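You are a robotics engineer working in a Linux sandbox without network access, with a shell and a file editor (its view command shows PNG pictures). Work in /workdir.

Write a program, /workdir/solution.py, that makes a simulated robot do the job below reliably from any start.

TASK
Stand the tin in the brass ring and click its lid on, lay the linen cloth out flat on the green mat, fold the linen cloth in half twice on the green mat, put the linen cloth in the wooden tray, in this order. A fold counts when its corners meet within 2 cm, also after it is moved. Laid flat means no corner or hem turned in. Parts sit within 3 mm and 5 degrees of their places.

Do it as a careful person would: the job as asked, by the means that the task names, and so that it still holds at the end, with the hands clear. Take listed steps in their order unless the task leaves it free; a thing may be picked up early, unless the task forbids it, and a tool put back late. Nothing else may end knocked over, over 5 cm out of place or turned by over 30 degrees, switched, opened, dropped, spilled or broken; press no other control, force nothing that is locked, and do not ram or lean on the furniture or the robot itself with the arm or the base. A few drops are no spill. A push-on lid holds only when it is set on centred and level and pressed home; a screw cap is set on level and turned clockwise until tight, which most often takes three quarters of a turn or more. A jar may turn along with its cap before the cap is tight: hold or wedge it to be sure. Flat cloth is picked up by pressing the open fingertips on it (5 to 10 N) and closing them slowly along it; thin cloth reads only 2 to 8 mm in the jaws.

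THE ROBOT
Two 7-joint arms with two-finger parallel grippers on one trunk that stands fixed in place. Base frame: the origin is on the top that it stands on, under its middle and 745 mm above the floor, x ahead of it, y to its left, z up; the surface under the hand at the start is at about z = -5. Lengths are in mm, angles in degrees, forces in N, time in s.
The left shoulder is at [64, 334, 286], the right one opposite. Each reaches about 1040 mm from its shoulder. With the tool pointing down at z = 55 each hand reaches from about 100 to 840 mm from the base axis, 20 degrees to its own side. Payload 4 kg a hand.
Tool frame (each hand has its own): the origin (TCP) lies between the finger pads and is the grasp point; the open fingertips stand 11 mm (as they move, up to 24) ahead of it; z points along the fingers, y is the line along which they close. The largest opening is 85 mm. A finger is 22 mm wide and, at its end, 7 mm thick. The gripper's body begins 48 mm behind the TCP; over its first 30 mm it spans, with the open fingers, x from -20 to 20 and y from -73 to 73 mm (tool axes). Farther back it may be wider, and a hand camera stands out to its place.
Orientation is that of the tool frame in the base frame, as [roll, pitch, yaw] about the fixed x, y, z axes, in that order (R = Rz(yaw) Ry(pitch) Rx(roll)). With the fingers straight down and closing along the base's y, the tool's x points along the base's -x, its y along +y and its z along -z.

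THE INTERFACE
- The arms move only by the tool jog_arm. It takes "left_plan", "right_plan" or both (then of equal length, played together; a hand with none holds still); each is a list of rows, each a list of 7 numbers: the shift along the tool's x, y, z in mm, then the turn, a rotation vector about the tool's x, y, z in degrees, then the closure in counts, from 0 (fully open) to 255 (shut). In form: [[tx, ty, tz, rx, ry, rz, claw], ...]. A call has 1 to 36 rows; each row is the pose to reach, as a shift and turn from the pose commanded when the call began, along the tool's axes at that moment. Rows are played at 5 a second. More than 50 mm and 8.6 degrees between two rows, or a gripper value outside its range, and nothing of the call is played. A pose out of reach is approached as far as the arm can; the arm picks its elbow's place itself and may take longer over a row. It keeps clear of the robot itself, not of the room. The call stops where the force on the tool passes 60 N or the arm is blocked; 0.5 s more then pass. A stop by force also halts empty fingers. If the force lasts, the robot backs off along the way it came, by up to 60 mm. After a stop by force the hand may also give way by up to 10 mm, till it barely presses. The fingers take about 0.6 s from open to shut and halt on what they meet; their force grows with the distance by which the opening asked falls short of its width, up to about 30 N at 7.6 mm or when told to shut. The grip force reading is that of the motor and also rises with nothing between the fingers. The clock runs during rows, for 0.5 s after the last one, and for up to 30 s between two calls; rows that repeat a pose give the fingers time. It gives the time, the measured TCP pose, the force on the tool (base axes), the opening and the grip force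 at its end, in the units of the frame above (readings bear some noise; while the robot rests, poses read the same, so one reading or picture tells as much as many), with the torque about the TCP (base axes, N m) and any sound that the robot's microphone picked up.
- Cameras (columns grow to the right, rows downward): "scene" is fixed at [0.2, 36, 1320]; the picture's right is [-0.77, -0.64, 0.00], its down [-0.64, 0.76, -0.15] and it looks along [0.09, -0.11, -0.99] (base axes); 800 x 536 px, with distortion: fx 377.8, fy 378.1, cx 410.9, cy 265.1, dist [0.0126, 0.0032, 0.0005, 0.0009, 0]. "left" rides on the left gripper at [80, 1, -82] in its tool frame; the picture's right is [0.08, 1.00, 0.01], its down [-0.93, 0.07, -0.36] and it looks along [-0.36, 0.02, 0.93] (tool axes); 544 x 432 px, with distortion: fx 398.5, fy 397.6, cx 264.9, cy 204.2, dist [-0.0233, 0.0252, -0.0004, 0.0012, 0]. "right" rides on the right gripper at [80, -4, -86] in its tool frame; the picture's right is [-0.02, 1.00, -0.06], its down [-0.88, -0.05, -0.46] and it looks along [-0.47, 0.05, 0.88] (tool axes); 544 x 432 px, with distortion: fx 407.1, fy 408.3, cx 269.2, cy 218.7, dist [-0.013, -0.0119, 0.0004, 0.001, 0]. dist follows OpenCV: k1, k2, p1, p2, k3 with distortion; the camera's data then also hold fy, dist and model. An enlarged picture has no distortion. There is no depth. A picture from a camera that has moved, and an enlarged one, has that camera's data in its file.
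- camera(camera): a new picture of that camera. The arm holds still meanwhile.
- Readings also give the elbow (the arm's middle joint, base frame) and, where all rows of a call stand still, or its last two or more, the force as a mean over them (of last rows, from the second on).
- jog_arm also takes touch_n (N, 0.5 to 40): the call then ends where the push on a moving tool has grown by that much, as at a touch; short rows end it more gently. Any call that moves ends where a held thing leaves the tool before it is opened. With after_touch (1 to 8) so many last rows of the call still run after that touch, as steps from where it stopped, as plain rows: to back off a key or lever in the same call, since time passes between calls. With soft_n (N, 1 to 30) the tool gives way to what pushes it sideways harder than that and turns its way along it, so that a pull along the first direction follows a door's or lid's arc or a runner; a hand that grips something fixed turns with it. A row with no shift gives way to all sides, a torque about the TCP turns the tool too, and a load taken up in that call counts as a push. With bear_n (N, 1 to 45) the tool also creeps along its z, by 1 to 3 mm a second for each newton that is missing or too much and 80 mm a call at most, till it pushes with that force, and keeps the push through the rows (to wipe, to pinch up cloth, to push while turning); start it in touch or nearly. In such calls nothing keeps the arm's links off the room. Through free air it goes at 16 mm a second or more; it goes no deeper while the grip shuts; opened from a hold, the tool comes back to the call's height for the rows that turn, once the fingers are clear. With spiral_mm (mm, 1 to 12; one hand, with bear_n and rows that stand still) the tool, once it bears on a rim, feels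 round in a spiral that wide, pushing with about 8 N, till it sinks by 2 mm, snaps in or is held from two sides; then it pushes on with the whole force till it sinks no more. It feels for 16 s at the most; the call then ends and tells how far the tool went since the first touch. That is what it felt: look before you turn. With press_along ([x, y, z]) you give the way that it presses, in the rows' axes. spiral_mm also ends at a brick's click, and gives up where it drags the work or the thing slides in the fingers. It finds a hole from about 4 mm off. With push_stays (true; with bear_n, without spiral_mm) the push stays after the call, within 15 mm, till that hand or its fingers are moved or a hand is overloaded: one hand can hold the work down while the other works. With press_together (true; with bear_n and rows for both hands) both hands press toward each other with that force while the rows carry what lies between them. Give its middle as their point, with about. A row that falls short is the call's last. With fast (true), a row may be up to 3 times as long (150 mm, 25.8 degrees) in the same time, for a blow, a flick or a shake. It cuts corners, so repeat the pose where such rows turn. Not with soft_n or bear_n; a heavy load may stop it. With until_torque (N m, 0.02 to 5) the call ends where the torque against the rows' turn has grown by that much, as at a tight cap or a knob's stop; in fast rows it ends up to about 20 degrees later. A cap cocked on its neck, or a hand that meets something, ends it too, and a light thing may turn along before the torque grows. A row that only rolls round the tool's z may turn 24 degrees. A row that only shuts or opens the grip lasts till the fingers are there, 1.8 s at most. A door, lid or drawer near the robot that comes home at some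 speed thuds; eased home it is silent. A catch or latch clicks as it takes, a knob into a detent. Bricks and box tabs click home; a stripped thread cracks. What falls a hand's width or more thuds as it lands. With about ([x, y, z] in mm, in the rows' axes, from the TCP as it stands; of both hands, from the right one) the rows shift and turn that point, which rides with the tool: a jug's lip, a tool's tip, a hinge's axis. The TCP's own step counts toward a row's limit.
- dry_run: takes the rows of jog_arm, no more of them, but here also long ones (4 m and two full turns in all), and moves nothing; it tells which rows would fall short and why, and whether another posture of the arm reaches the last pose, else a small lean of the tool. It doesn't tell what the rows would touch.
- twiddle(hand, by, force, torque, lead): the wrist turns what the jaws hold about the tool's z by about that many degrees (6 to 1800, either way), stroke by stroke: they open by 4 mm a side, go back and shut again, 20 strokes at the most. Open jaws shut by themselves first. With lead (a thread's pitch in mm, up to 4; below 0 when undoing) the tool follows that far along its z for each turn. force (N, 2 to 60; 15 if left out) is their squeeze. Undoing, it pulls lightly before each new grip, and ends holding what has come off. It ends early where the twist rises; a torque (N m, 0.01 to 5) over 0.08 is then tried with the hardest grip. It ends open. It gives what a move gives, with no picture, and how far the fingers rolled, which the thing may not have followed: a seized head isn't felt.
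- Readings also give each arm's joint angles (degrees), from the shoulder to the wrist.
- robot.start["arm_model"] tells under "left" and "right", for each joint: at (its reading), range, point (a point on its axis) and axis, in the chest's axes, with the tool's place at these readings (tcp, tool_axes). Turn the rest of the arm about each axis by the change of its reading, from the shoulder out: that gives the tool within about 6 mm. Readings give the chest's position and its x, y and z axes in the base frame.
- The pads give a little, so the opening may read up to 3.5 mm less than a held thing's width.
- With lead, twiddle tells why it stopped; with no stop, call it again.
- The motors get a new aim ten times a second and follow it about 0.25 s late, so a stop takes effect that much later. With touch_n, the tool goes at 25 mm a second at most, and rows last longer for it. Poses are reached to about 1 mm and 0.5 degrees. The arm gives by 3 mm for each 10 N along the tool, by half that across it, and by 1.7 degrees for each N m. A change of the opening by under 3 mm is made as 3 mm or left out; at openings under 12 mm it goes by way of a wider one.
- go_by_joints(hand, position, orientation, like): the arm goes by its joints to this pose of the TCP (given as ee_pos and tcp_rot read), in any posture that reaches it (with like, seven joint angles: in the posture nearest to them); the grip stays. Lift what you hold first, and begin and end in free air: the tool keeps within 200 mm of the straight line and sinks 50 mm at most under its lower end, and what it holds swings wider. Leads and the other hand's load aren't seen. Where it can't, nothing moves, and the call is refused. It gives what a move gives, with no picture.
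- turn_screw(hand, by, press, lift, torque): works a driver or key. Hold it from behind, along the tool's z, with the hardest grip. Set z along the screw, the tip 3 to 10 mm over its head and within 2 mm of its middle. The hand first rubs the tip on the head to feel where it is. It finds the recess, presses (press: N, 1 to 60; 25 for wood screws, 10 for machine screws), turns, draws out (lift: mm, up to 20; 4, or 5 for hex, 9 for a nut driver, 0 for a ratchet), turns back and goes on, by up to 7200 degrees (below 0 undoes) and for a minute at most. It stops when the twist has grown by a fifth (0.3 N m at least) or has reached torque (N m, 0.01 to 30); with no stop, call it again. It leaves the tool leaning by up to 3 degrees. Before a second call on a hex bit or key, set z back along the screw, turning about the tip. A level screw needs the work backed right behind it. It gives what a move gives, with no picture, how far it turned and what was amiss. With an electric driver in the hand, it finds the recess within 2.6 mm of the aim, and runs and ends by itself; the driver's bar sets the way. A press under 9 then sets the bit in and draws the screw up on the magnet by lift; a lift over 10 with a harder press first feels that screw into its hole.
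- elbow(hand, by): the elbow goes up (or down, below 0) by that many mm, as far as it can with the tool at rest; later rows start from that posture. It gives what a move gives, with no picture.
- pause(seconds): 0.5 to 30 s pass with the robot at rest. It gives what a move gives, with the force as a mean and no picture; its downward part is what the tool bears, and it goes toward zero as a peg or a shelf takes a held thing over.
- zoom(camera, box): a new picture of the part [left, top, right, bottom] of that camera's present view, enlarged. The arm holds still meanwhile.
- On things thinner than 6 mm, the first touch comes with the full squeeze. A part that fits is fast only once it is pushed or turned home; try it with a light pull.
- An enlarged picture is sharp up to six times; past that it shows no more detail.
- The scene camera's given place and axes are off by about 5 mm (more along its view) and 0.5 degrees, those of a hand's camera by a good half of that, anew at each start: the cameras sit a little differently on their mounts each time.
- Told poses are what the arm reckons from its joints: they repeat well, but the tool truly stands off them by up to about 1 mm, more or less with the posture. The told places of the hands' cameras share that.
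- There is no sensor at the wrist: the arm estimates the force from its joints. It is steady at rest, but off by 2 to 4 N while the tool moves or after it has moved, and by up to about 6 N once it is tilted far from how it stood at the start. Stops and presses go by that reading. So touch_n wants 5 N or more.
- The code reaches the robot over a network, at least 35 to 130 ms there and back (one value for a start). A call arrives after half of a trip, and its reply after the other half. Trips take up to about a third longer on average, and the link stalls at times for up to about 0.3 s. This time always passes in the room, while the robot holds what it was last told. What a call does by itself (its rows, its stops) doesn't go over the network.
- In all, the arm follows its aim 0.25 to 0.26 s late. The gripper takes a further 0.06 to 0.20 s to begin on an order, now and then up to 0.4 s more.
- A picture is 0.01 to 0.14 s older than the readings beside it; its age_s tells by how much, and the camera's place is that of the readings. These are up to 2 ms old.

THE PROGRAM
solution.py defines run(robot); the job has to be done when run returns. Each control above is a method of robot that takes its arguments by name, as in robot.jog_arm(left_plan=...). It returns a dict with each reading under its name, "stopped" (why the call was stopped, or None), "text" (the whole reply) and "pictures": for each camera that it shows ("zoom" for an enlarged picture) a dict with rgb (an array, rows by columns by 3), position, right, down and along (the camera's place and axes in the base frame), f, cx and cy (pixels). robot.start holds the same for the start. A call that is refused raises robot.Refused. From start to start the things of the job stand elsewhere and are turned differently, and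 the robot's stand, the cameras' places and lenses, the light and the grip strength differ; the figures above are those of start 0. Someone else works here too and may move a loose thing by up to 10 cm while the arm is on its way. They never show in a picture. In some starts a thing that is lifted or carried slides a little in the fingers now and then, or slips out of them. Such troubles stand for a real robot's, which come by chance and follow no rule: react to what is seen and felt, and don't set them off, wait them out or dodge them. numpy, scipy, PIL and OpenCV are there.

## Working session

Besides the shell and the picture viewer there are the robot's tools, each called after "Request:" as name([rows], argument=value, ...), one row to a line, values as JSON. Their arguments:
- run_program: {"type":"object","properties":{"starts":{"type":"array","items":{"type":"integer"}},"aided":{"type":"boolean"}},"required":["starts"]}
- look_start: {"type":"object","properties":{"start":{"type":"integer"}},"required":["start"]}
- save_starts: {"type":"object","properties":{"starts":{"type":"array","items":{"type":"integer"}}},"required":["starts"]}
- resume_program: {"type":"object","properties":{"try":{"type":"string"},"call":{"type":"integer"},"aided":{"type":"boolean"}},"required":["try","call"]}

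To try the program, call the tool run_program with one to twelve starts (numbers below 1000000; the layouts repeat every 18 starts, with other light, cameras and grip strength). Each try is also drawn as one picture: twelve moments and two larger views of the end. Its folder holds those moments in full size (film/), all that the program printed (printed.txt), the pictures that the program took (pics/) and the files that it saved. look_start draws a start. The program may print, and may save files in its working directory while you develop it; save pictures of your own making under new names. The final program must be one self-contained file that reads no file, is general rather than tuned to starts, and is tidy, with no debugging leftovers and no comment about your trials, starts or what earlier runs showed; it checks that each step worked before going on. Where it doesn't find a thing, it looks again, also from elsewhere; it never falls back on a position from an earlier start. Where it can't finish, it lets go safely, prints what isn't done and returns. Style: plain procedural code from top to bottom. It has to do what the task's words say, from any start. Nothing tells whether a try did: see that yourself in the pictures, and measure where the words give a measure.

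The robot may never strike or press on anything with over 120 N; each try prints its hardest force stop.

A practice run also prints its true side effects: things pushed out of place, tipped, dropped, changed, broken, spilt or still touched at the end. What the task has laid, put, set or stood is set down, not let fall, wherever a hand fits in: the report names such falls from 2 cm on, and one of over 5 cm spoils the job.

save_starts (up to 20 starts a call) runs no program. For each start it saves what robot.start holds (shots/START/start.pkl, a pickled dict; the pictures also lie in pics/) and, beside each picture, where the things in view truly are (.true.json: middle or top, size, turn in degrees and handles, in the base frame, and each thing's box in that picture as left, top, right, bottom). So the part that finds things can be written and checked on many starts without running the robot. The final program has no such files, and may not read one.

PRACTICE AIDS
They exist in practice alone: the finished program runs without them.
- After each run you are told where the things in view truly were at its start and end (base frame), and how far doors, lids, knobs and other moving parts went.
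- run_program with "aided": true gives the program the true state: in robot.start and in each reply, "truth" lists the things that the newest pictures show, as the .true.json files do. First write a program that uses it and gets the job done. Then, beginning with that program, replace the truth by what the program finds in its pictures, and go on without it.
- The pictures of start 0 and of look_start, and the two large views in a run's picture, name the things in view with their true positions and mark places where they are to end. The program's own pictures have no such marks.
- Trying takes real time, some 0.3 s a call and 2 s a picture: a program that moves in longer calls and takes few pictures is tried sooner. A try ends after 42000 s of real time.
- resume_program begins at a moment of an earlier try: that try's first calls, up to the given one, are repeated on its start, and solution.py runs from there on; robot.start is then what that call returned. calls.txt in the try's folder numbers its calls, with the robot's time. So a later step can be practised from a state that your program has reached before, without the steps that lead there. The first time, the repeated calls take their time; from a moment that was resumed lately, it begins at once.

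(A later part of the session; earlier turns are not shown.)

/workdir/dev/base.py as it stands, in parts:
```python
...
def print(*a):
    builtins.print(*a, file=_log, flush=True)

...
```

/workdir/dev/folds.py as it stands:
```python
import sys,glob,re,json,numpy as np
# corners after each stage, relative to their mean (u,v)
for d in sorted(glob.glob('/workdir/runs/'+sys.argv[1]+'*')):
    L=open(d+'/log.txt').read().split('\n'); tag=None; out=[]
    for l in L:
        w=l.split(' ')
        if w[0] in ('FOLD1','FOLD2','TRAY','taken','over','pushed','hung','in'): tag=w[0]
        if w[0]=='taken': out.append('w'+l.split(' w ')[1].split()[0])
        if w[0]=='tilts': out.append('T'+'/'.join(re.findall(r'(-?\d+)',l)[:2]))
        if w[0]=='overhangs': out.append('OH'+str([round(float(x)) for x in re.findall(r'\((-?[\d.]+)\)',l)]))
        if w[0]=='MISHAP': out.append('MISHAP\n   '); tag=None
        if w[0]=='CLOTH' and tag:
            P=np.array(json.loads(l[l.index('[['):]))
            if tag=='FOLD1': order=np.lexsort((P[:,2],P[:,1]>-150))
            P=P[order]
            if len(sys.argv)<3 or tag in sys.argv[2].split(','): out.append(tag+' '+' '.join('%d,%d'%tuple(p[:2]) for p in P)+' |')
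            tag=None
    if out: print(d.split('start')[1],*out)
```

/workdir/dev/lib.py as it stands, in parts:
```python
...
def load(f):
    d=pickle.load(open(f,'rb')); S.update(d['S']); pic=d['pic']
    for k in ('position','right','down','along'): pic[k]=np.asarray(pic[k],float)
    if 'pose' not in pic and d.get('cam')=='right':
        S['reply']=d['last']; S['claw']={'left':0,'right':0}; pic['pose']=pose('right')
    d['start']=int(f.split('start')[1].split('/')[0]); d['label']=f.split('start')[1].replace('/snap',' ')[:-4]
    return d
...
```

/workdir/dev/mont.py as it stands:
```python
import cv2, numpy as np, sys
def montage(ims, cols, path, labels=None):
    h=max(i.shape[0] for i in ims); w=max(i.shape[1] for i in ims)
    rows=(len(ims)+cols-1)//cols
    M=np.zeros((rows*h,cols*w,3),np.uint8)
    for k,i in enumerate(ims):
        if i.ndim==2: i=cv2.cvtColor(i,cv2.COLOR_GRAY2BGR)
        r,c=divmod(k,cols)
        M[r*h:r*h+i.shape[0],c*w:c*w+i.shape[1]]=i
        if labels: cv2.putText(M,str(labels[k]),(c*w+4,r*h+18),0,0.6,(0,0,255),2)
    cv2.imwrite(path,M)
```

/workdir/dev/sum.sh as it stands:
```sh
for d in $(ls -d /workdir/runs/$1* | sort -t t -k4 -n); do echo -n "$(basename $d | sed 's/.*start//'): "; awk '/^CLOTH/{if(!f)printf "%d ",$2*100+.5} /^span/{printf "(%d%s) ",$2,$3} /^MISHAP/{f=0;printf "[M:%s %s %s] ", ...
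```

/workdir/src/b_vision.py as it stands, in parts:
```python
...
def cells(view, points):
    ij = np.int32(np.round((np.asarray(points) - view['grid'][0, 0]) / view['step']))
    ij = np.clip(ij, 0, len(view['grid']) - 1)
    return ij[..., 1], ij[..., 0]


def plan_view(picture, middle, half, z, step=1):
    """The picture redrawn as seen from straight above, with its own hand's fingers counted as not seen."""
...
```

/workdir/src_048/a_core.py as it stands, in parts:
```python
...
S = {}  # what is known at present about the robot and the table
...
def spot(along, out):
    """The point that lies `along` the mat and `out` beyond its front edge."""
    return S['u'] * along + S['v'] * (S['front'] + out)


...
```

```bash
cd /workdir; sh dev/sum.sh 052; python3 dev/folds.py 052
```

```text
101: tin lid  31 F 41 [M:fingers got cloth] 41 (253g) 51 (302g) 88 (305O) 82 PB 100 FOLD1 {[3 -1] w3 b1 G6} l r FOLD2 {[-2 -2 -3 1] w2 b3 G9} {[-2 0] w2 b3 G11} l r TRAY {[-5 -3 -3 -3] w3 b2 G9} t=686 rt=1595
102: tin lid {edge -0} 28 F 37 (312g) 45 (287g) 83 (309O) 82 PB 98 (306I) 98 (280g) 87 (306O) 79 PB 99 PB 99 (316O) 78 PB 98 FOLD1 {[-1 3] w2 b3 G32} l r FOLD2 {[3 1 3 4] w3 b7 G34} {[5 3] w2 b5 G33} l r TRAY {[-4 1 -5 -1] w2 b3 G31} t=1042 rt=2189
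107: tin lid  29 F 37 (218g) 78 (315O) 79 PB 99 FOLD1 {[-1 2] w4 b4 G8} l r FOLD2 {[8 -1 3 3] w4 b4 G32} SLIP {[5 10] w4 b3 G35} l r TRAY {[-14 -14 -24 -14] w12 b8 G57} t=570 rt=1363
90: tin lid  28 F 33 (354g) 33 (223g) 65 (307O) 77 PB 95 (311I) 98 (313O) 81 PB 99 (306I) 99 (308O) 81 PB 100 (310I) 99 (306O) 75 PB 94 (289O) 79 PB 97 (293I) 91 (314I) 86 (315I) 84 [M:fingers got cloth] 80 (296I) 97 (305O) 72 PB 90 (386g) 51 SH [M:fingers got cloth] 50 (261g) 39 [M:cloth slipped hand] 40 (207g) 38 [M:fingers got cloth] 38 SH 22 (231g) 60 (272g) 67 (238g) 56 (264g) 82 (303O) 79 PB 98 (315I) 98 (305O) 81 PB 98 (309I) 91 (311O) 78 PB 100 (290I) 91 STROKE 88 (307O) <<p: the cloth would not lie flat>> t=2594 rt=5350
91: tin lid spiral  27 F 32 [M:fingers got cloth] 33 (279g) 49 [M:cloth slipped hand] 39 (275g) 63 (309O) 78 PB 98 (304O) 80 PB 99 (289I) 96 STROKE 89 (303I) 98 FOLD1 {[-1 2] w2 b4 G9} l r FOLD2 {[1 -2 -1 2] w2 b3 G9} {[1 2] w2 b2 G21} l r TRAY {[-2 -2 -2 2] w2 b2 G12} t=941 rt=2105
92: tin lid SLIP lid  25 F 38 [M:cloth slipped hand] 37 (215g) 82 (297g) 84 (300O) 77 PB 93 (310I) 93 (306I) 93 (293O) 78 PB 95 FOLD1 {[-8 -2] w10 b6 G26} [M:end of edge] <<t be folded and put away neatly>> t=793 rt=1705
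93: tin spiral lid  27 F 29 (250g) 63 (301O) 77 PB 98 FOLD1 {[-2 -2] w4 b4 G7} l r FOLD2 {[3 4 12 8] w12 b8 G23} {[16 7] w20 b16 G34} [M:folded cloth edge] <<t be folded and put away neatly>> t=533 rt=1242
94: tin lid  25 F [M:fingers got cloth] 26 F 29 (217g) 60 (309O) 77 PB 96 FOLD1 {[-1 3] w3 b3 G10} l r FOLD2 {[-2 -1 3 6] w2 b3 G11} {[3 2] w2 b3 G14} l r TRAY {[2 3 -1 0] w5 b4 G9} t=591 rt=1396
95: tin lid  27 F 54 SLIP [M:cloth was hand] 33 (190g) 37 (293g) 41 (298g) 68 (308O) 79 PB 96 FOLD1 {[-0 -1] w2 b2 G15} l r FOLD2 REF {[8 1 -0 7] w3 b4 G17} {[1 8] w2 b3 G17} l r TRAY {[-3 -1 1 7] w3 b3 G21} t=758 rt=1820
96: tin lid SLIP lid spiral  30 F 34 [M:cloth slipped hand] 31 [M:cloth slipped hand] 33 (343g) 58 (291I) 96 FOLD1 {[1 -1] w5 b3 G13} l r FOLD2 {[-1 -2 3 6] w4 b3 G18} {[5 4] w3 b4 G22} {[3 3] w3 b4 G23} l r TRAY {[1 3 -5 -1] w3 b4 G19} t=716 rt=1704
97: tin lid  27 F 31 (259g) 35 (231g) 75 (332g) 84 (304I) 97 (309I) 97 (304O) 81 PB 97 (308O) 81 PB 99 STROKE 93 (310I) 97 FOLD1 {[3 1] w3 b3 G22} l r FOLD2 REF {[4 -0 1 6] w7 b7 G22} {[2 3] w2 b3 G26} l r TRAY {[-1 2 -1 1] w3 b3 G32} t=981 rt=2183
99: tin lid  26 F 50 (219g) 70 (279O) 74 PB 90 (300I) 96 FOLD1 {[-3 -9] w7 b3 G14} l r FOLD2 {[-1 0 2 4] w4 b4 G19} {[5 -0] w2 b3 G21} l r TRAY {[-1 2 1 -2] w3 b4 G16} t=618 rt=1474
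101 MISHAP
    FOLD1 62,-303 67,-307 63,27 67,27 | T60/34 w2.1 w2.1 taken 63,-300 69,-303 62,30 65,30 | over 62,-303 69,-306 64,-279 69,-279 | FOLD2 63,-303 68,-306 62,-305 67,-308 | pushed 169,25 172,32 170,28 174,31 | OH[26, 22] T60/35 w3.2 w6.1 taken 168,28 171,35 168,35 174,34 | hung 77,-48 81,-45 78,-46 83,-46 | in -230,-67 -227,-65 -230,-66 -225,-66 | TRAY -228,-48 -224,-43 -229,-45 -221,-45 |
102 FOLD1 66,-299 38,-284 63,31 58,30 | T60/44 w1.9 w3.1 taken 65,-296 37,-280 63,32 57,29 | over 61,-299 36,-282 59,-271 54,-271 | FOLD2 64,-298 36,-282 63,-302 60,-294 | pushed 159,30 141,4 163,29 155,27 | OH[24, 24] T60/44 w2.9 w4.1 taken 157,32 139,8 161,32 154,30 | hung 67,-45 49,-55 71,-47 64,-47 | in -238,-55 -260,-67 -235,-56 -241,-57 | TRAY -240,-40 -260,-61 -236,-41 -243,-45 |
107 FOLD1 13,-301 8,-296 2,25 9,21 | T34/16 w1.6 w3.2 taken 13,-301 9,-296 -1,16 -1,7 | over 14,-302 9,-297 2,-247 1,-265 | FOLD2 14,-302 9,-297 5,-272 7,-272 | pushed 106,26 101,21 75,17 75,18 | OH[24, 16] T53/17 w1.6 w3.5 taken 103,19 98,16 41,30 59,15 | hung 12,-53 8,-55 -44,-56 -20,-76 | in -234,-55 -239,-57 -294,-58 -269,-90 | TRAY -238,-44 -241,-51 -294,-56 -270,-90 |
90 MISHAP
    MISHAP
    MISHAP
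    MISHAP
   
91 MISHAP
    MISHAP
    FOLD1 65,-306 59,-300 61,33 66,31 | T60/30 w2.3 w4.0 taken 67,-305 60,-299 59,33 64,31 | over 67,-310 60,-304 59,-276 62,-277 | FOLD2 67,-312 60,-305 58,-309 61,-310 | pushed 180,28 171,15 176,28 179,29 | OH[25, 23] T60/30 w4.0 w5.7 taken 178,36 174,23 172,35 175,33 | hung 88,-45 84,-51 83,-47 86,-47 | in -232,-61 -236,-66 -238,-63 -234,-63 | TRAY -233,-37 -237,-48 -238,-41 -235,-40 |
92 MISHAP
    FOLD1 58,-305 34,-312 59,16 65,28 | MISHAP
   
93 FOLD1 106,-298 102,-298 100,35 104,31 | T60/14 w2.0 w4.7 taken 94,-281 89,-283 96,37 96,38 | over 93,-286 89,-284 101,-269 102,-270 | FOLD2 92,-286 89,-285 105,-300 103,-302 | pushed 231,-29 230,-33 241,-1 244,-5 | OH[-6, 44] MISHAP
   
94 MISHAP
    FOLD1 61,-299 65,-302 59,34 66,30 | T60/33 w2.4 w4.1 taken 61,-299 65,-302 56,31 63,28 | over 59,-302 62,-305 49,-273 58,-274 | FOLD2 62,-299 65,-303 55,-298 61,-299 | pushed 175,22 178,25 172,17 173,22 | OH[22, 26] T60/34 w4.1 w6.8 taken 175,24 177,30 173,24 172,28 | hung 84,-51 87,-48 83,-52 82,-49 | in -291,-61 -288,-59 -292,-63 -293,-60 | TRAY -295,-45 -291,-38 -294,-47 -295,-42 |
95 MISHAP
    FOLD1 63,-295 64,-304 59,38 65,28 | T60/39 w1.9 w3.5 taken 63,-295 63,-303 57,36 65,28 | over 59,-307 57,-317 54,-278 62,-280 | FOLD2 59,-309 57,-319 58,-303 64,-304 | pushed 178,24 188,25 173,25 172,30 | OH[23, 26] T60/40 w3.2 w4.8 taken 176,30 186,30 171,31 170,35 | hung 86,-46 97,-47 81,-46 79,-45 | in -290,-81 -279,-81 -295,-81 -295,-79 | TRAY -287,-56 -275,-59 -294,-58 -295,-54 |
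96 MISHAP
    MISHAP
    FOLD1 86,-297 84,-303 75,35 85,32 | T60/20 w2.3 w2.0 taken 86,-297 84,-303 73,33 83,30 | over 84,-301 81,-308 72,-273 81,-274 | FOLD2 85,-300 84,-307 72,-296 81,-296 | pushed 186,28 192,26 180,18 182,26 | OH[21, 12] pushed 187,31 193,29 182,27 182,33 | OH[26, 23] T60/20 w3.1 w3.5 taken 186,38 191,40 179,32 180,37 | hung 95,-44 99,-43 88,-48 88,-45 | in -354,-52 -350,-51 -360,-57 -360,-54 | TRAY -356,-31 -352,-28 -363,-43 -362,-35 |
97 FOLD1 64,-303 47,-288 60,25 65,30 | T60/35 w1.9 w4.0 taken 64,-302 47,-289 59,27 63,31 | over 64,-304 47,-291 58,-274 62,-275 | FOLD2 65,-306 48,-292 59,-289 61,-308 | pushed 168,33 156,10 152,32 169,29 | OH[25, 27] T60/35 w4.3 w6.5 taken 160,40 165,18 148,38 164,38 | hung 71,-44 76,-54 58,-46 75,-46 | in -232,-62 -227,-72 -245,-64 -227,-64 | TRAY -225,-47 -225,-61 -245,-45 -223,-50 |
99 FOLD1 61,-293 66,-288 55,27 60,35 | T60/34 w2.3 w5.0 taken 61,-293 67,-287 50,33 57,37 | over 61,-295 66,-289 51,-264 57,-264 | FOLD2 61,-294 66,-289 53,-294 59,-299 | pushed 157,28 151,35 154,26 160,29 | OH[28, 26] T60/34 w3.3 w6.9 taken 154,33 149,38 152,32 158,33 | hung 64,-45 59,-43 62,-47 68,-46 | in -231,-66 -237,-64 -234,-69 -228,-67 | TRAY -228,-45 -232,-41 -231,-53 -225,-49 |
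```

```bash
cd /workdir; cat dev/sh3.py; cat dev/lib.py; cat dev/cl_view.py; grep -n "snap\|FOLD\|TRAY" runs/052_start102/log.txt | tail -12; grep -n "snap\|FOLD\|TRAY" runs/052_start97/log.txt | tail -12; ls runs/052_start102/pics | tail -40
```

```text
import sys, glob, os, cv2
sys.path.insert(0,'/workdir/dev')
from mont import montage
# usage: sh3.py run '72:-3,-2 73:-1' W   (indices into the hand-camera/zoom pictures of the try)
fs=[]
for part in sys.argv[2].split():
    sts,idx=part.split(':')
    for st in sts.split(','):
        g=[f for f in sorted(glob.glob(f'/workdir/runs/{sys.argv[1]}_start{st}/pics/*.png'), key=lambda f:int(os.path.basename(f).split('_')[0])) if 'scene' not in f]
        fs+=[g[int(i)] for i in idx.split(',')]
W=int(sys.argv[3]) if len(sys.argv)>3 else 266
ims=[cv2.imread(f) for f in fs]
ims=[i[:, (i.shape[1]-int(i.shape[0]*1.25))//2:(i.shape[1]+int(i.shape[0]*1.25))//2] if i.shape[1]>1.3*i.shape[0] else i for i in ims]
ims=[cv2.resize(i,(W,int(W*.8)),interpolation=cv2.INTER_AREA) for i in ims]
montage(ims,min(len(ims),int(sys.argv[4]) if len(sys.argv)>4 else 1600//W),'/workdir/out/m1.png',[f.split('/')[3][9:]+':'+os.path.basename(f)[:-4] for f in fs]); print(len(fs))
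import os,glob,json,sys
os.environ['OFFLINE']='1'
sys.path.insert(0,'/workdir/dev')
from mont import montage
for _f in sorted(glob.glob('/workdir/src/*.py')): exec(compile(open(_f).read(),_f,'exec'))
def things(st):
    return sum([json.load(open(f'/workdir/shots/{st%18}/pics/000_{c}.true.json'))['things'] for c in('scene','left','right')],[])+[dict(name='green mat',top=[240,153,-4],size=[960,680],yaw=102)]
def thing(st,name,key='centre'): return [t for t in things(st) if t['name']==name and key in t][0]
def load(f):
    d=pickle.load(open(f,'rb')); S.update(d['S']); pic=d['pic']
    for k in ('position','right','down','along'): pic[k]=np.asarray(pic[k],float)
    if 'pose' not in pic and d.get('cam')=='right':
        S['reply']=d['last']; S['claw']={'left':0,'right':0}; pic['pose']=pose('right')
    d['start']=int(f.split('start')[1].split('/')[0]); d['label']=f.split('start')[1].replace('/snap',' ')[:-4]
    return d
def snaps(pat,tags=None):
    for f in sorted(glob.glob(f'/workdir/runs/{pat}/snap*.pkl')):
        d=load(f)
        if tags is None or d['tag'] in tags.split(','): yield d
def bgr(view): return np.uint8(np.clip(np.exp(view['colour'])-8,0,255))[...,::-1].copy()
import os; os.environ['QUIET']='1'
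from lib import *
# usage: cl_view.py 'pattern[@lo:hi],...' cols [lo:hi per run] [half]; env TAGS, EDGE=1 draws found outline, ALL=1 keeps repeated looks
pat,cols=sys.argv[1],int(sys.argv[2]); half=float(sys.argv[4]) if len(sys.argv)>4 else 270
W=int(os.environ.get('WIDE',1600))//cols; ims=[];lab=[]
for p in pat.split(','):
  p,_,rng=p.partition('@'); sl=slice(*[int(x) if x else None for x in (rng or (sys.argv[3] if len(sys.argv)>3 else ':')).split(':')])
  for r in sorted(glob.glob('/workdir/runs/'+p),key=lambda r:(r.split('_start')[0],int(r.split('start')[1]))):
    fs=[]; last=None
    for f in sorted(glob.glob(r+'/snap*.pkl'),key=lambda f:int(f.split('snap')[1][:-4])):
        d=pickle.load(open(f,'rb'))
        if d['tag'] in os.environ.get('TAGS','cloth').split(','):
            if last is not None and d['call']-last<=3 and not os.environ.get('ALL'): fs.pop()
            fs.append(f); last=d['call']
    for f in fs[sl]:
        d=load(f); pic=d['pic']; t=np.linspace(-half,half,2*W)
        c=S['bay'][0] if d['tag']=='bay' else spot(S['work'],-170 if half>190 else -half+25)
        G=c+t[None,:,None]*-S['u']+t[:,None,None]*-S['v']
        col,seen=sample(pic,G,S['z0']); im=cv2.resize(np.uint8(np.clip(np.exp(col)-8,0,255))[...,::-1]*seen[...,None],(W,W),interpolation=cv2.INTER_AREA)
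        px=lambda p:(int(W/2-(p-c)@S['u']*W/2/half),int(W/2-(p-c)@S['v']*W/2/half))
        T=truth('linen cloth')
        for k,p in enumerate(T['own_corners'] if T else []):
            cv2.circle(im,px(shadow(pic,p,S['z0'])),3,[(0,0,255),(0,140,255),(255,0,255),(255,0,0)][k],1)
        if os.environ.get('EDGE'):
            cl=find_cloth(pic,spot(S['work'],-175))
            if cl:
                for p,h in zip(cl['edge'][::2],cl['hidden'][::2]): cv2.circle(im,px(p),0,(0,0,255) if h else (0,0,0),1)
        cv2.putText(im,d['label']+(' %.0f'%(100*T['lies_open']) if T else ''),(2,12),0,.42,(0,0,255),1)
        ims.append(im)
montage(ims,cols,'/workdir/out/m1.png')
178:  snap 41 cloth call 290 t 741.8
188:  snap 42 cloth call 310 t 799.5
196:  snap 43 cloth call 325 t 835.0
197:  snap 44 cloth call 327 t 837.0
206:FOLD1
207:  snap 45 cloth call 345 t 900.8
224:FOLD2 {'left': 0, 'right': 14}
225:  snap 46 cloth call 364 t 944.7
231:  snap 47 cloth call 376 t 981.5
236:  snap 48 cloth call 378 t 987.7
255:TRAY
256:  snap 49 bay call 400 t 1042.7
167:  snap 34 cloth call 273 t 662.6
175:  snap 35 cloth call 288 t 697.6
179:  snap 36 cloth call 302 t 732.3
189:  snap 37 cloth call 325 t 798.4
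198:FOLD1
199:  snap 38 cloth call 343 t 849.6
216:FOLD2 {'left': 0, 'right': 2}
218:  snap 39 cloth call 362 t 888.0
224:  snap 40 cloth call 374 t 925.9
229:  snap 41 cloth call 376 t 931.0
248:TRAY
249:  snap 42 bay call 398 t 981.5
375_right.json
375_right.png
395_right.json
395_right.png
400_right.json
400_right.png
401_left.json
401_left.png
403_right.json
403_right.png
404_left.json
404_left.png
406_right.json
406_right.png
407_left.json
407_left.png
415_right.json
415_right.png
422_left.json
422_left.png
427_right.json
427_right.png
430_right.json
430_right.png
435_right.json
435_right.png
436_left.json
436_left.png
438_right.json
438_right.png
439_left.json
439_left.png
441_scene.json
441_scene.png
442_zoom.json
442_zoom.png
445_left.json
445_left.png
452_right.json
452_right.png
```

```bash
cd /workdir/dev; TAGS=cloth,bay python3 cl_view.py '052_start102@-6:,052_start97@-6:' 3 : 200
```

```text
(no output)
```

View /workdir/out/m1.png

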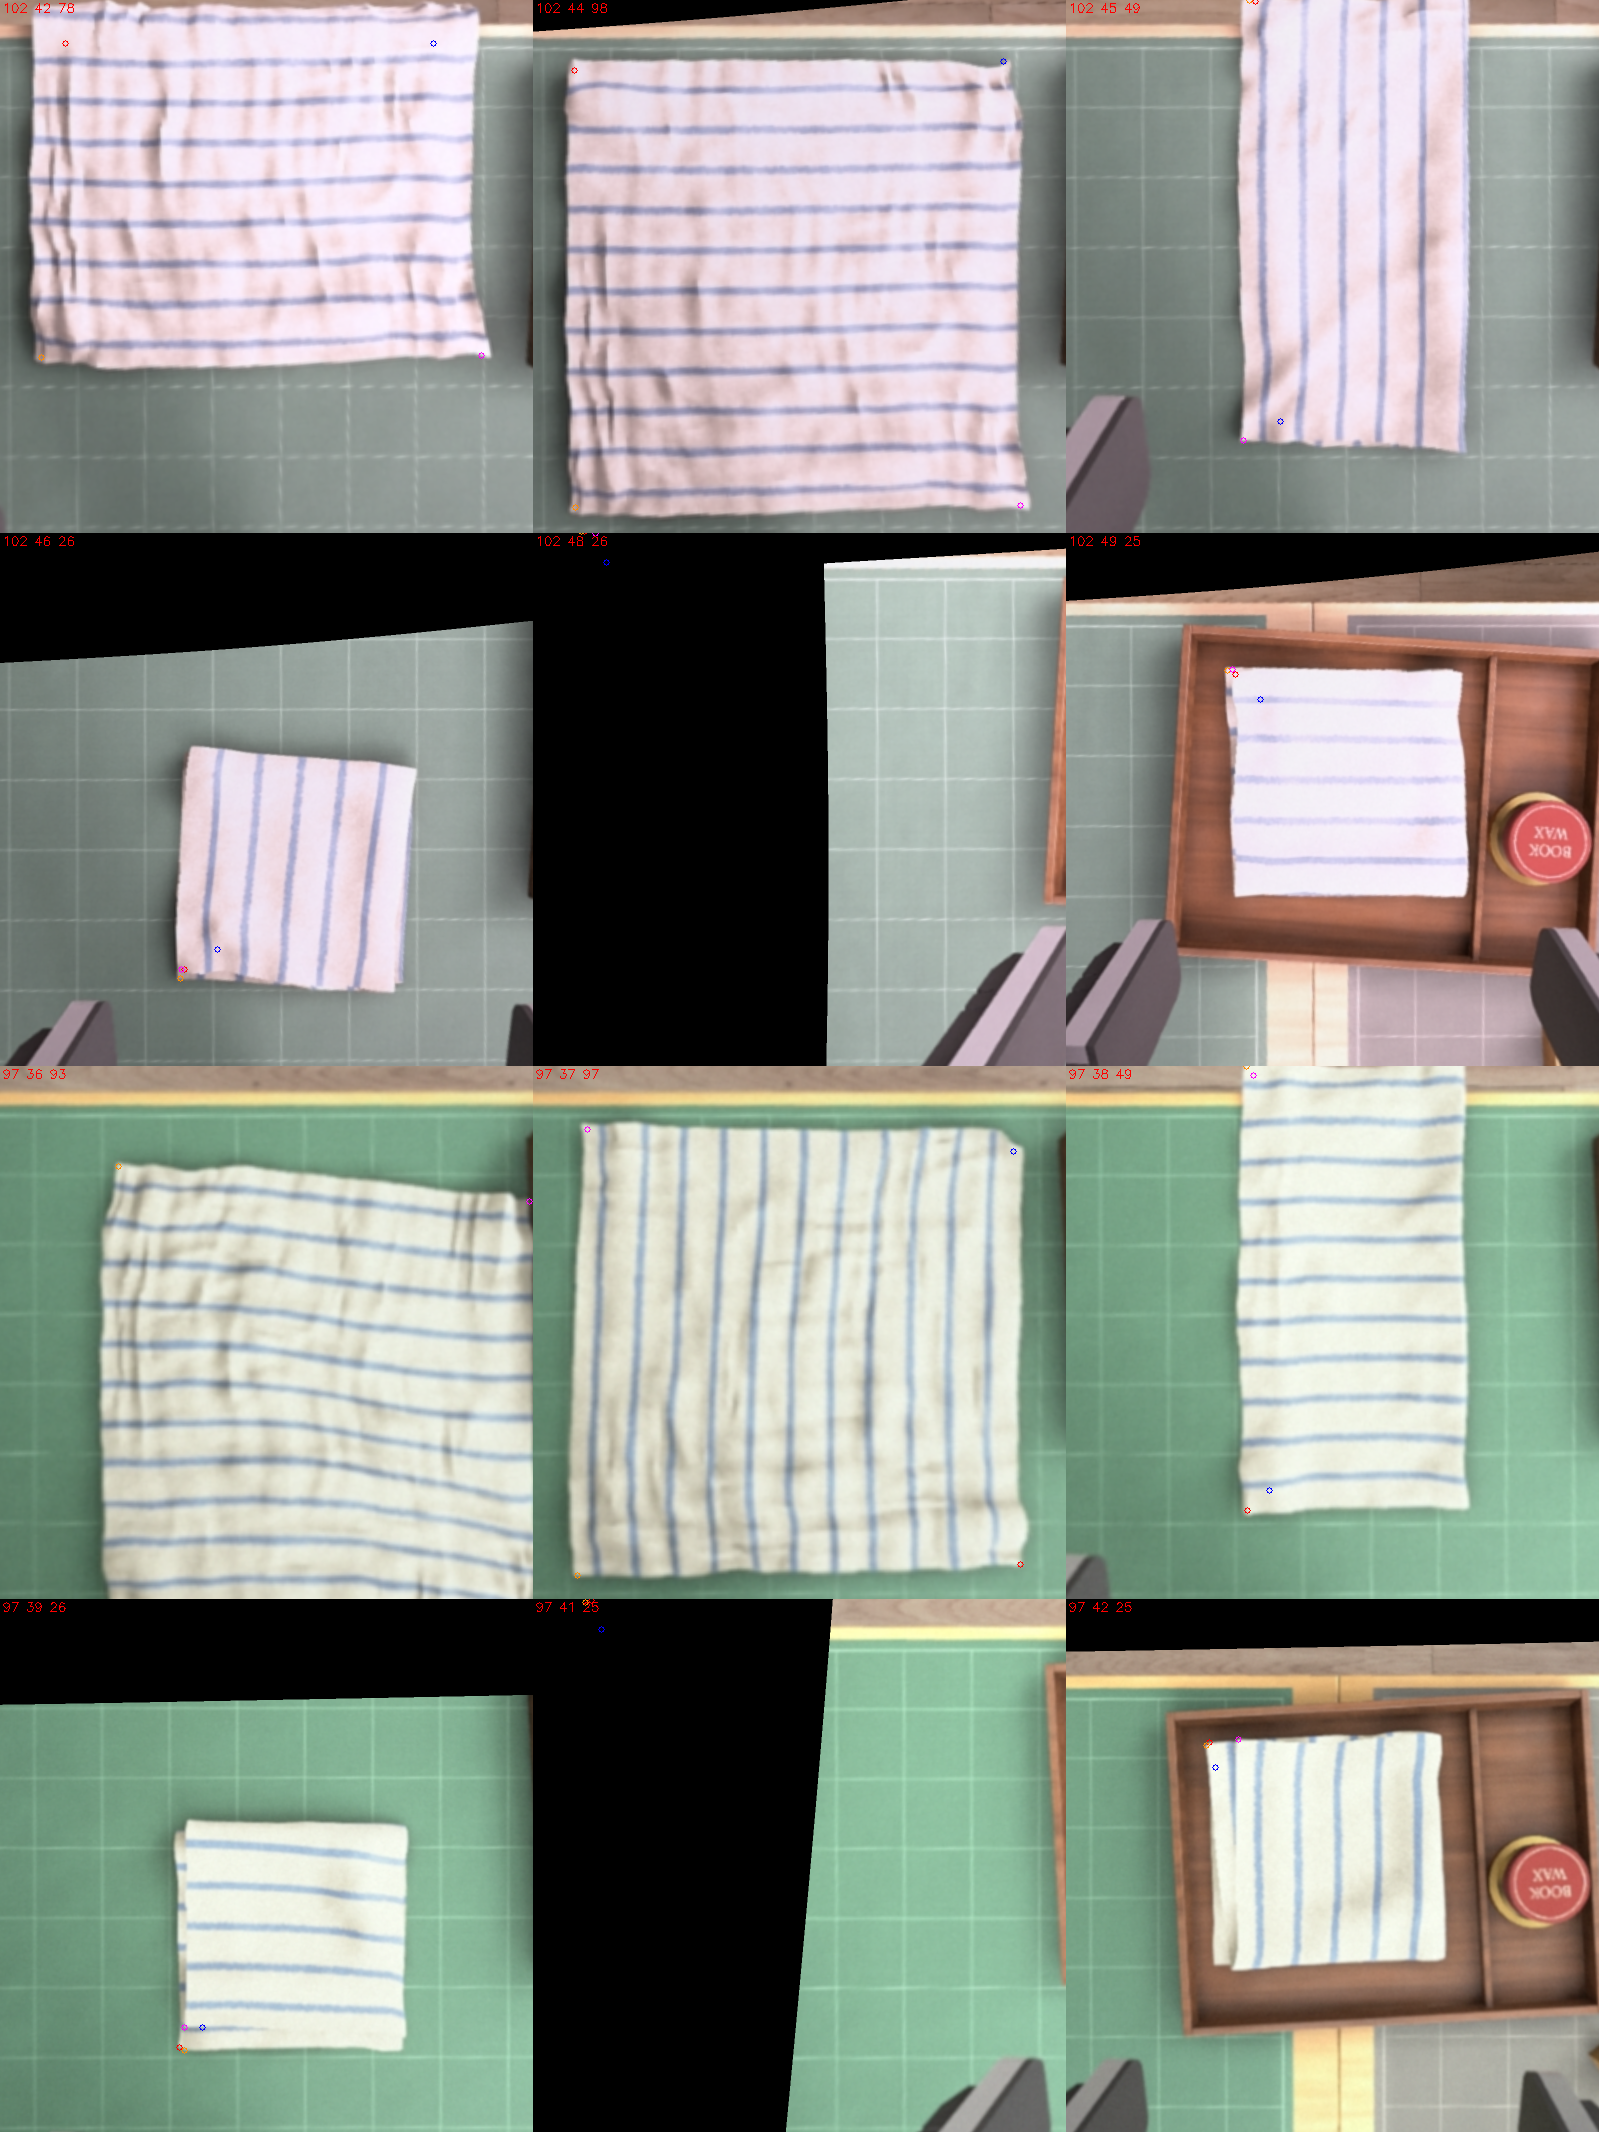

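```bash
cd /workdir; grep -A1 "^CLOTH 0.9[5-9]\|^CLOTH 1" runs/052_start90/log.txt | grep -v "^--" | cut -c1-170 | head -50; cd dev; EDGE=1 python3 cl_view.py '052_start90@4:16' 4 : 250
```

```text
CLOTH 0.95 top 15 [[-160, -17, 0], [-154, -350, 7], [153, -350, 0], [171, -16, 2]]
   seen [335.0, 321.0, 325.0, 339.0] wavy 12.1 blunt 4.6 hidden 27 [[171, -13], [157, -348], [-165, -340], [-168, -15]]
CLOTH 0.98 top 9 [[167, -24, 0], [-163, -25, 7], [-169, -349, 0], [163, -357, 2]]
   seen [338.0, 338.0, 333.0, 331.0] wavy 7.7 blunt 4.8 hidden 38 [[167, -16], [171, -355], [-167, -350], [-163, -17]]
CLOTH 0.99 top 8 [[171, -19, 0], [-159, -13, 8], [-165, -346, 0], [163, -354, 2]]
   seen [337.0, 333.0, 336.0, 340.0] wavy 8.2 blunt 4.5 hidden 38 [[174, -13], [169, -351], [-164, -345], [-166, -9]]
CLOTH 0.99 top 9 [[165, -353, 0], [162, -25, 9], [-169, -26, 0], [-168, -360, 2]]
   seen [333.0, 337.0, 339.0, 334.0] wavy 9.0 blunt 7.4 hidden 48 [[161, -19], [172, -351], [-165, -362], [-173, -23]]
CLOTH 1.0 top 6 [[167, -350, 0], [169, -15, 4], [-163, -19, 0], [-168, -348, 1]]
   seen [339.0, 337.0, 337.0, 338.0] wavy 10.9 blunt 8.0 hidden 41 [[169, -11], [171, -350], [-165, -349], [-169, -12]]
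CLOTH 0.99 top 8 [[-162, -355, 0], [165, -350, 4], [166, -23, 0], [-164, -23, 1]]
   seen [335.0, 338.0, 334.0, 339.0] wavy 9.6 blunt 9.0 hidden 41 [[173, -19], [174, -354], [-164, -356], [-167, -22]]
CLOTH 0.97 top 17 [[-170, -21, 6], [-139, -334, 0], [160, -348, 0], [156, -15, 2]]
   seen [341.0, 334.0, 337.0, 341.0] wavy 15.6 blunt 16.6 hidden 20 [[158, -13], [162, -354], [-172, -353], [-183, -16]]
CLOTH 0.97 top 10 [[158, -22, 0], [-157, -26, 0], [-171, -353, 0], [161, -355, 2]]
   seen [336.0, 335.0, 334.0, 326.0] wavy 7.4 blunt 5.4 hidden 37 [[162, -15], [168, -351], [-167, -351], [-164, -17]]
CLOTH 0.98 top 12 [[174, -29, 0], [166, -351, 4], [-160, -346, 7], [-154, -15, 0]]
   seen [333.0, 333.0, 339.0, 337.0] wavy 5.9 blunt 6.3 hidden 35 [[178, -18], [171, -350], [-162, -350], [-159, -11]]
CLOTH 0.98 top 9 [[166, -356, 0], [-170, -356, 5], [-166, -24, 9], [160, -24, 0]]
   seen [339.0, 339.0, 340.0, 334.0] wavy 12.5 blunt 10.0 hidden 45 [[160, -17], [171, -355], [-167, -357], [-174, -18]]
CLOTH 0.98 top 8 [[165, -353, 0], [-168, -349, 5], [-166, -21, 2], [164, -16, 0]]
   seen [339.0, 339.0, 339.0, 335.0] wavy 9.7 blunt 8.1 hidden 35 [[166, -13], [170, -352], [-169, -350], [-170, -12]]
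CLOTH 1.0 top 13 [[-154, -18, 0], [172, -26, 7], [165, -358, 1], [-155, -339, 13]]
   seen [342.0, 337.0, 337.0, 338.0] wavy 20.3 blunt 15.7 hidden 16 [[176, -26], [168, -368], [-168, -351], [-162, -14]]
```

View /workdir/out/m1.png

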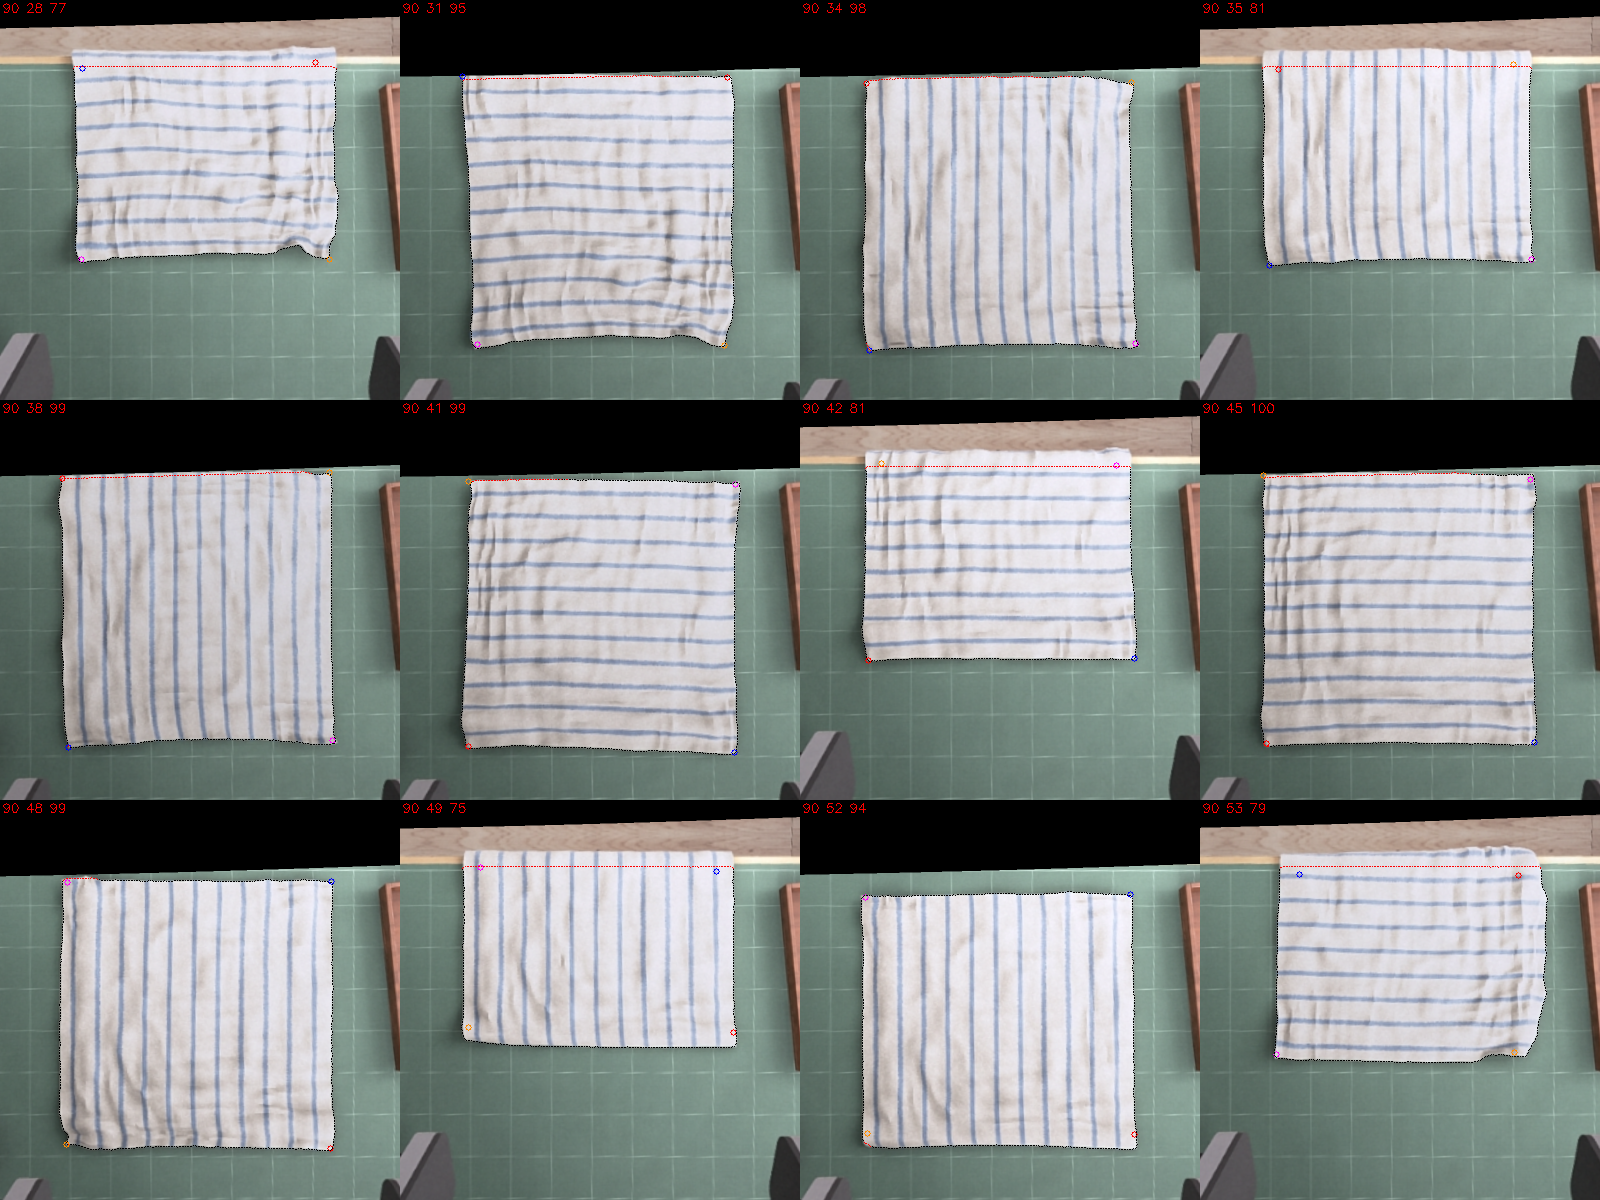

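```bash
cd /workdir/dev; cat > t12.py <<'E'
import os; os.environ['QUIET']='1'
from lib import *
for r in sorted(glob.glob('/workdir/runs/04[59]_*')+glob.glob('/workdir/runs/052*')):
    n=0;tot=0;out=None
    for f in sorted(glob.glob(r+'/snap*.pkl'),key=lambda f:int(f.split('snap')[1][:-4])):
        d=load(f)
        if d['tag']=='cloth':
            pic=d['pic']
            v=plan_view(pic,spot(S['work'],-175),400,S['z0']+2)
            rng=[]
            for du in (-170,0,170):
                o=np.arange(-570,220); s=v['seen'][cells(v,np.array([spot(S['work']+du,x) for x in o]))]
                k=np.flatnonzero(o==-150)[0]; lo=k; hi=k
                while lo>0 and s[lo]: lo-=1
                while hi<len(o)-1 and s[hi]: hi+=1
                rng.append((int(o[lo]),int(o[hi])))
            print(d['label'],'f',round(pic['f']),'h',round(pic['position'][2]),np.round(S['mount']['position']),np.round(S['mount']['along'],2),rng); break
E
python3 t12.py; ALL=1 EDGE=1 python3 cl_view.py '052_start90@6:12' 6 : 350
```

```text
47 22 f 413 h 561 [ 78.  -0. -80.] [-0.45  0.01  0.89] [(-570, 5), (-570, 14), (-570, 25)]
49 22 f 367 h 571 [ 75.   0. -82.] [-0.43 -0.03  0.9 ] [(-570, 54), (-570, 50), (-445, 48)]
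50 26 f 402 h 564 [ 83.   1. -82.] [-0.36  0.04  0.93] [(-416, 1), (-570, 13), (-570, 25)]
51 22 f 390 h 573 [ 79.  -3. -87.] [-0.4   0.02  0.91] [(-570, 51), (-570, 53), (-402, 56)]
52 22 f 369 h 563 [ 78.   1. -80.] [-0.48  0.06  0.87] [(-315, 51), (-570, 55), (-570, 63)]
53 22 f 365 h 566 [ 80.   2. -83.] [-0.38 -0.01  0.92] [(-570, 52), (-570, 68), (-570, 83)]
57 22 f 386 h 567 [ 80.  -1. -86.] [-0.5  -0.05  0.87] [(-570, 20), (-570, 27), (-301, 35)]
60 22 f 365 h 563 [ 75.   6. -85.] [-0.4   0.01  0.92] [(-355, 55), (-570, 48), (-570, 44)]
63 22 f 378 h 570 [ 76.   6. -81.] [-0.38 -0.    0.92] [(-426, 57), (-570, 55), (-570, 57)]
64 22 f 346 h 567 [ 76.   4. -84.] [-0.5  -0.07  0.86] [(-570, 48), (-570, 49), (-380, 52)]
66 22 f 408 h 565 [ 77.  -2. -85.] [-0.42  0.07  0.91] [(-350, 13), (-570, 4), (-570, -4)]
72 22 f 410 h 565 [ 72.  -2. -80.] [-0.39 -0.06  0.92] [(-570, 10), (-570, 24), (-353, 40)]
73 26 f 400 h 565 [ 76.   2. -82.] [-0.37  0.04  0.93] [(-570, 37), (-570, 18), (-570, 0)]
74 31 f 419 h 566 [ 76.  -4. -82.] [-0.45  0.06  0.89] [(-412, 2), (-570, 9), (-570, 19)]
75 22 f 371 h 570 [ 74.  -2. -80.] [-0.5   0.07  0.86] [(-279, 67), (-570, 53), (-570, 40)]
76 22 f 368 h 567 [ 79.  -2. -82.] [-0.45  0.07  0.89] [(-334, 66), (-570, 45), (-570, 26)]
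78 22 f 403 h 564 [ 80.   0. -86.] [-0.49 -0.04  0.87] [(-570, 17), (-570, 12), (-308, 8)]
80 33 f 327 h 568 [ 83.   1. -84.] [-0.44 -0.06  0.89] [(-570, 70), (-570, 72), (-352, 76)]
82 22 f 364 h 571 [ 77.   4. -84.] [-0.38  0.07  0.92] [(-365, 42), (-570, 47), (-570, 55)]
87 22 f 371 h 564 [ 84.   3. -86.] [-0.46 -0.04  0.89] [(-570, 39), (-570, 53), (-426, 68)]
88 22 f 372 h 561 [ 78.   0. -82.] [-0.36 -0.02  0.93] [(-570, 60), (-570, 42), (-570, 26)]
89 22 f 356 h 567 [ 73.   2. -82.] [-0.44  0.03  0.9 ] [(-437, 70), (-570, 60), (-570, 52)]
101 26 f 372 h 566 [ 81.   4. -83.] [-0.38  0.01  0.92] [(-570, 65), (-570, 46), (-570, 30)]
102 22 f 354 h 565 [ 78.   1. -84.] [-0.48 -0.03  0.88] [(-570, 65), (-570, 49), (-323, 37)]
107 22 f 378 h 570 [ 77.   1. -85.] [-0.45 -0.03  0.89] [(-570, 68), (-570, 52), (-320, 38)]
90 22 f 358 h 566 [ 79.  -1. -86.] [-0.5  -0.01  0.87] [(-570, 55), (-570, 48), (-303, 43)]
91 22 f 358 h 562 [ 80.  -1. -80.] [-0.39  0.06  0.92] [(-393, 47), (-570, 59), (-570, 72)]
92 26 f 375 h 567 [ 75.  -5. -80.] [-0.36 -0.05  0.93] [(-570, 35), (-570, 52), (-374, 70)]
93 22 f 361 h 574 [ 81.   6. -81.] [-0.46 -0.06  0.88] [(-385, 66), (-570, 73), (-570, 84)]
94 22 f 369 h 563 [ 81.   2. -84.] [-0.42  0.    0.91] [(-570, 46), (-570, 37), (-570, 29)]
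95 22 f 398 h 566 [ 81.  -2. -80.] [-0.36 -0.05  0.93] [(-570, 24), (-570, 32), (-422, 41)]
96 26 f 416 h 563 [ 76.   0. -80.] [-0.4  -0.06  0.91] [(-570, 21), (-570, 16), (-366, 13)]
97 22 f 350 h 569 [ 78.   6. -82.] [-0.36 -0.05  0.93] [(-570, 62), (-570, 58), (-570, 53)]
99 22 f 350 h 572 [ 81.   6. -83.] [-0.45  0.01  0.89] [(-351, 66), (-570, 69), (-570, 76)]
```

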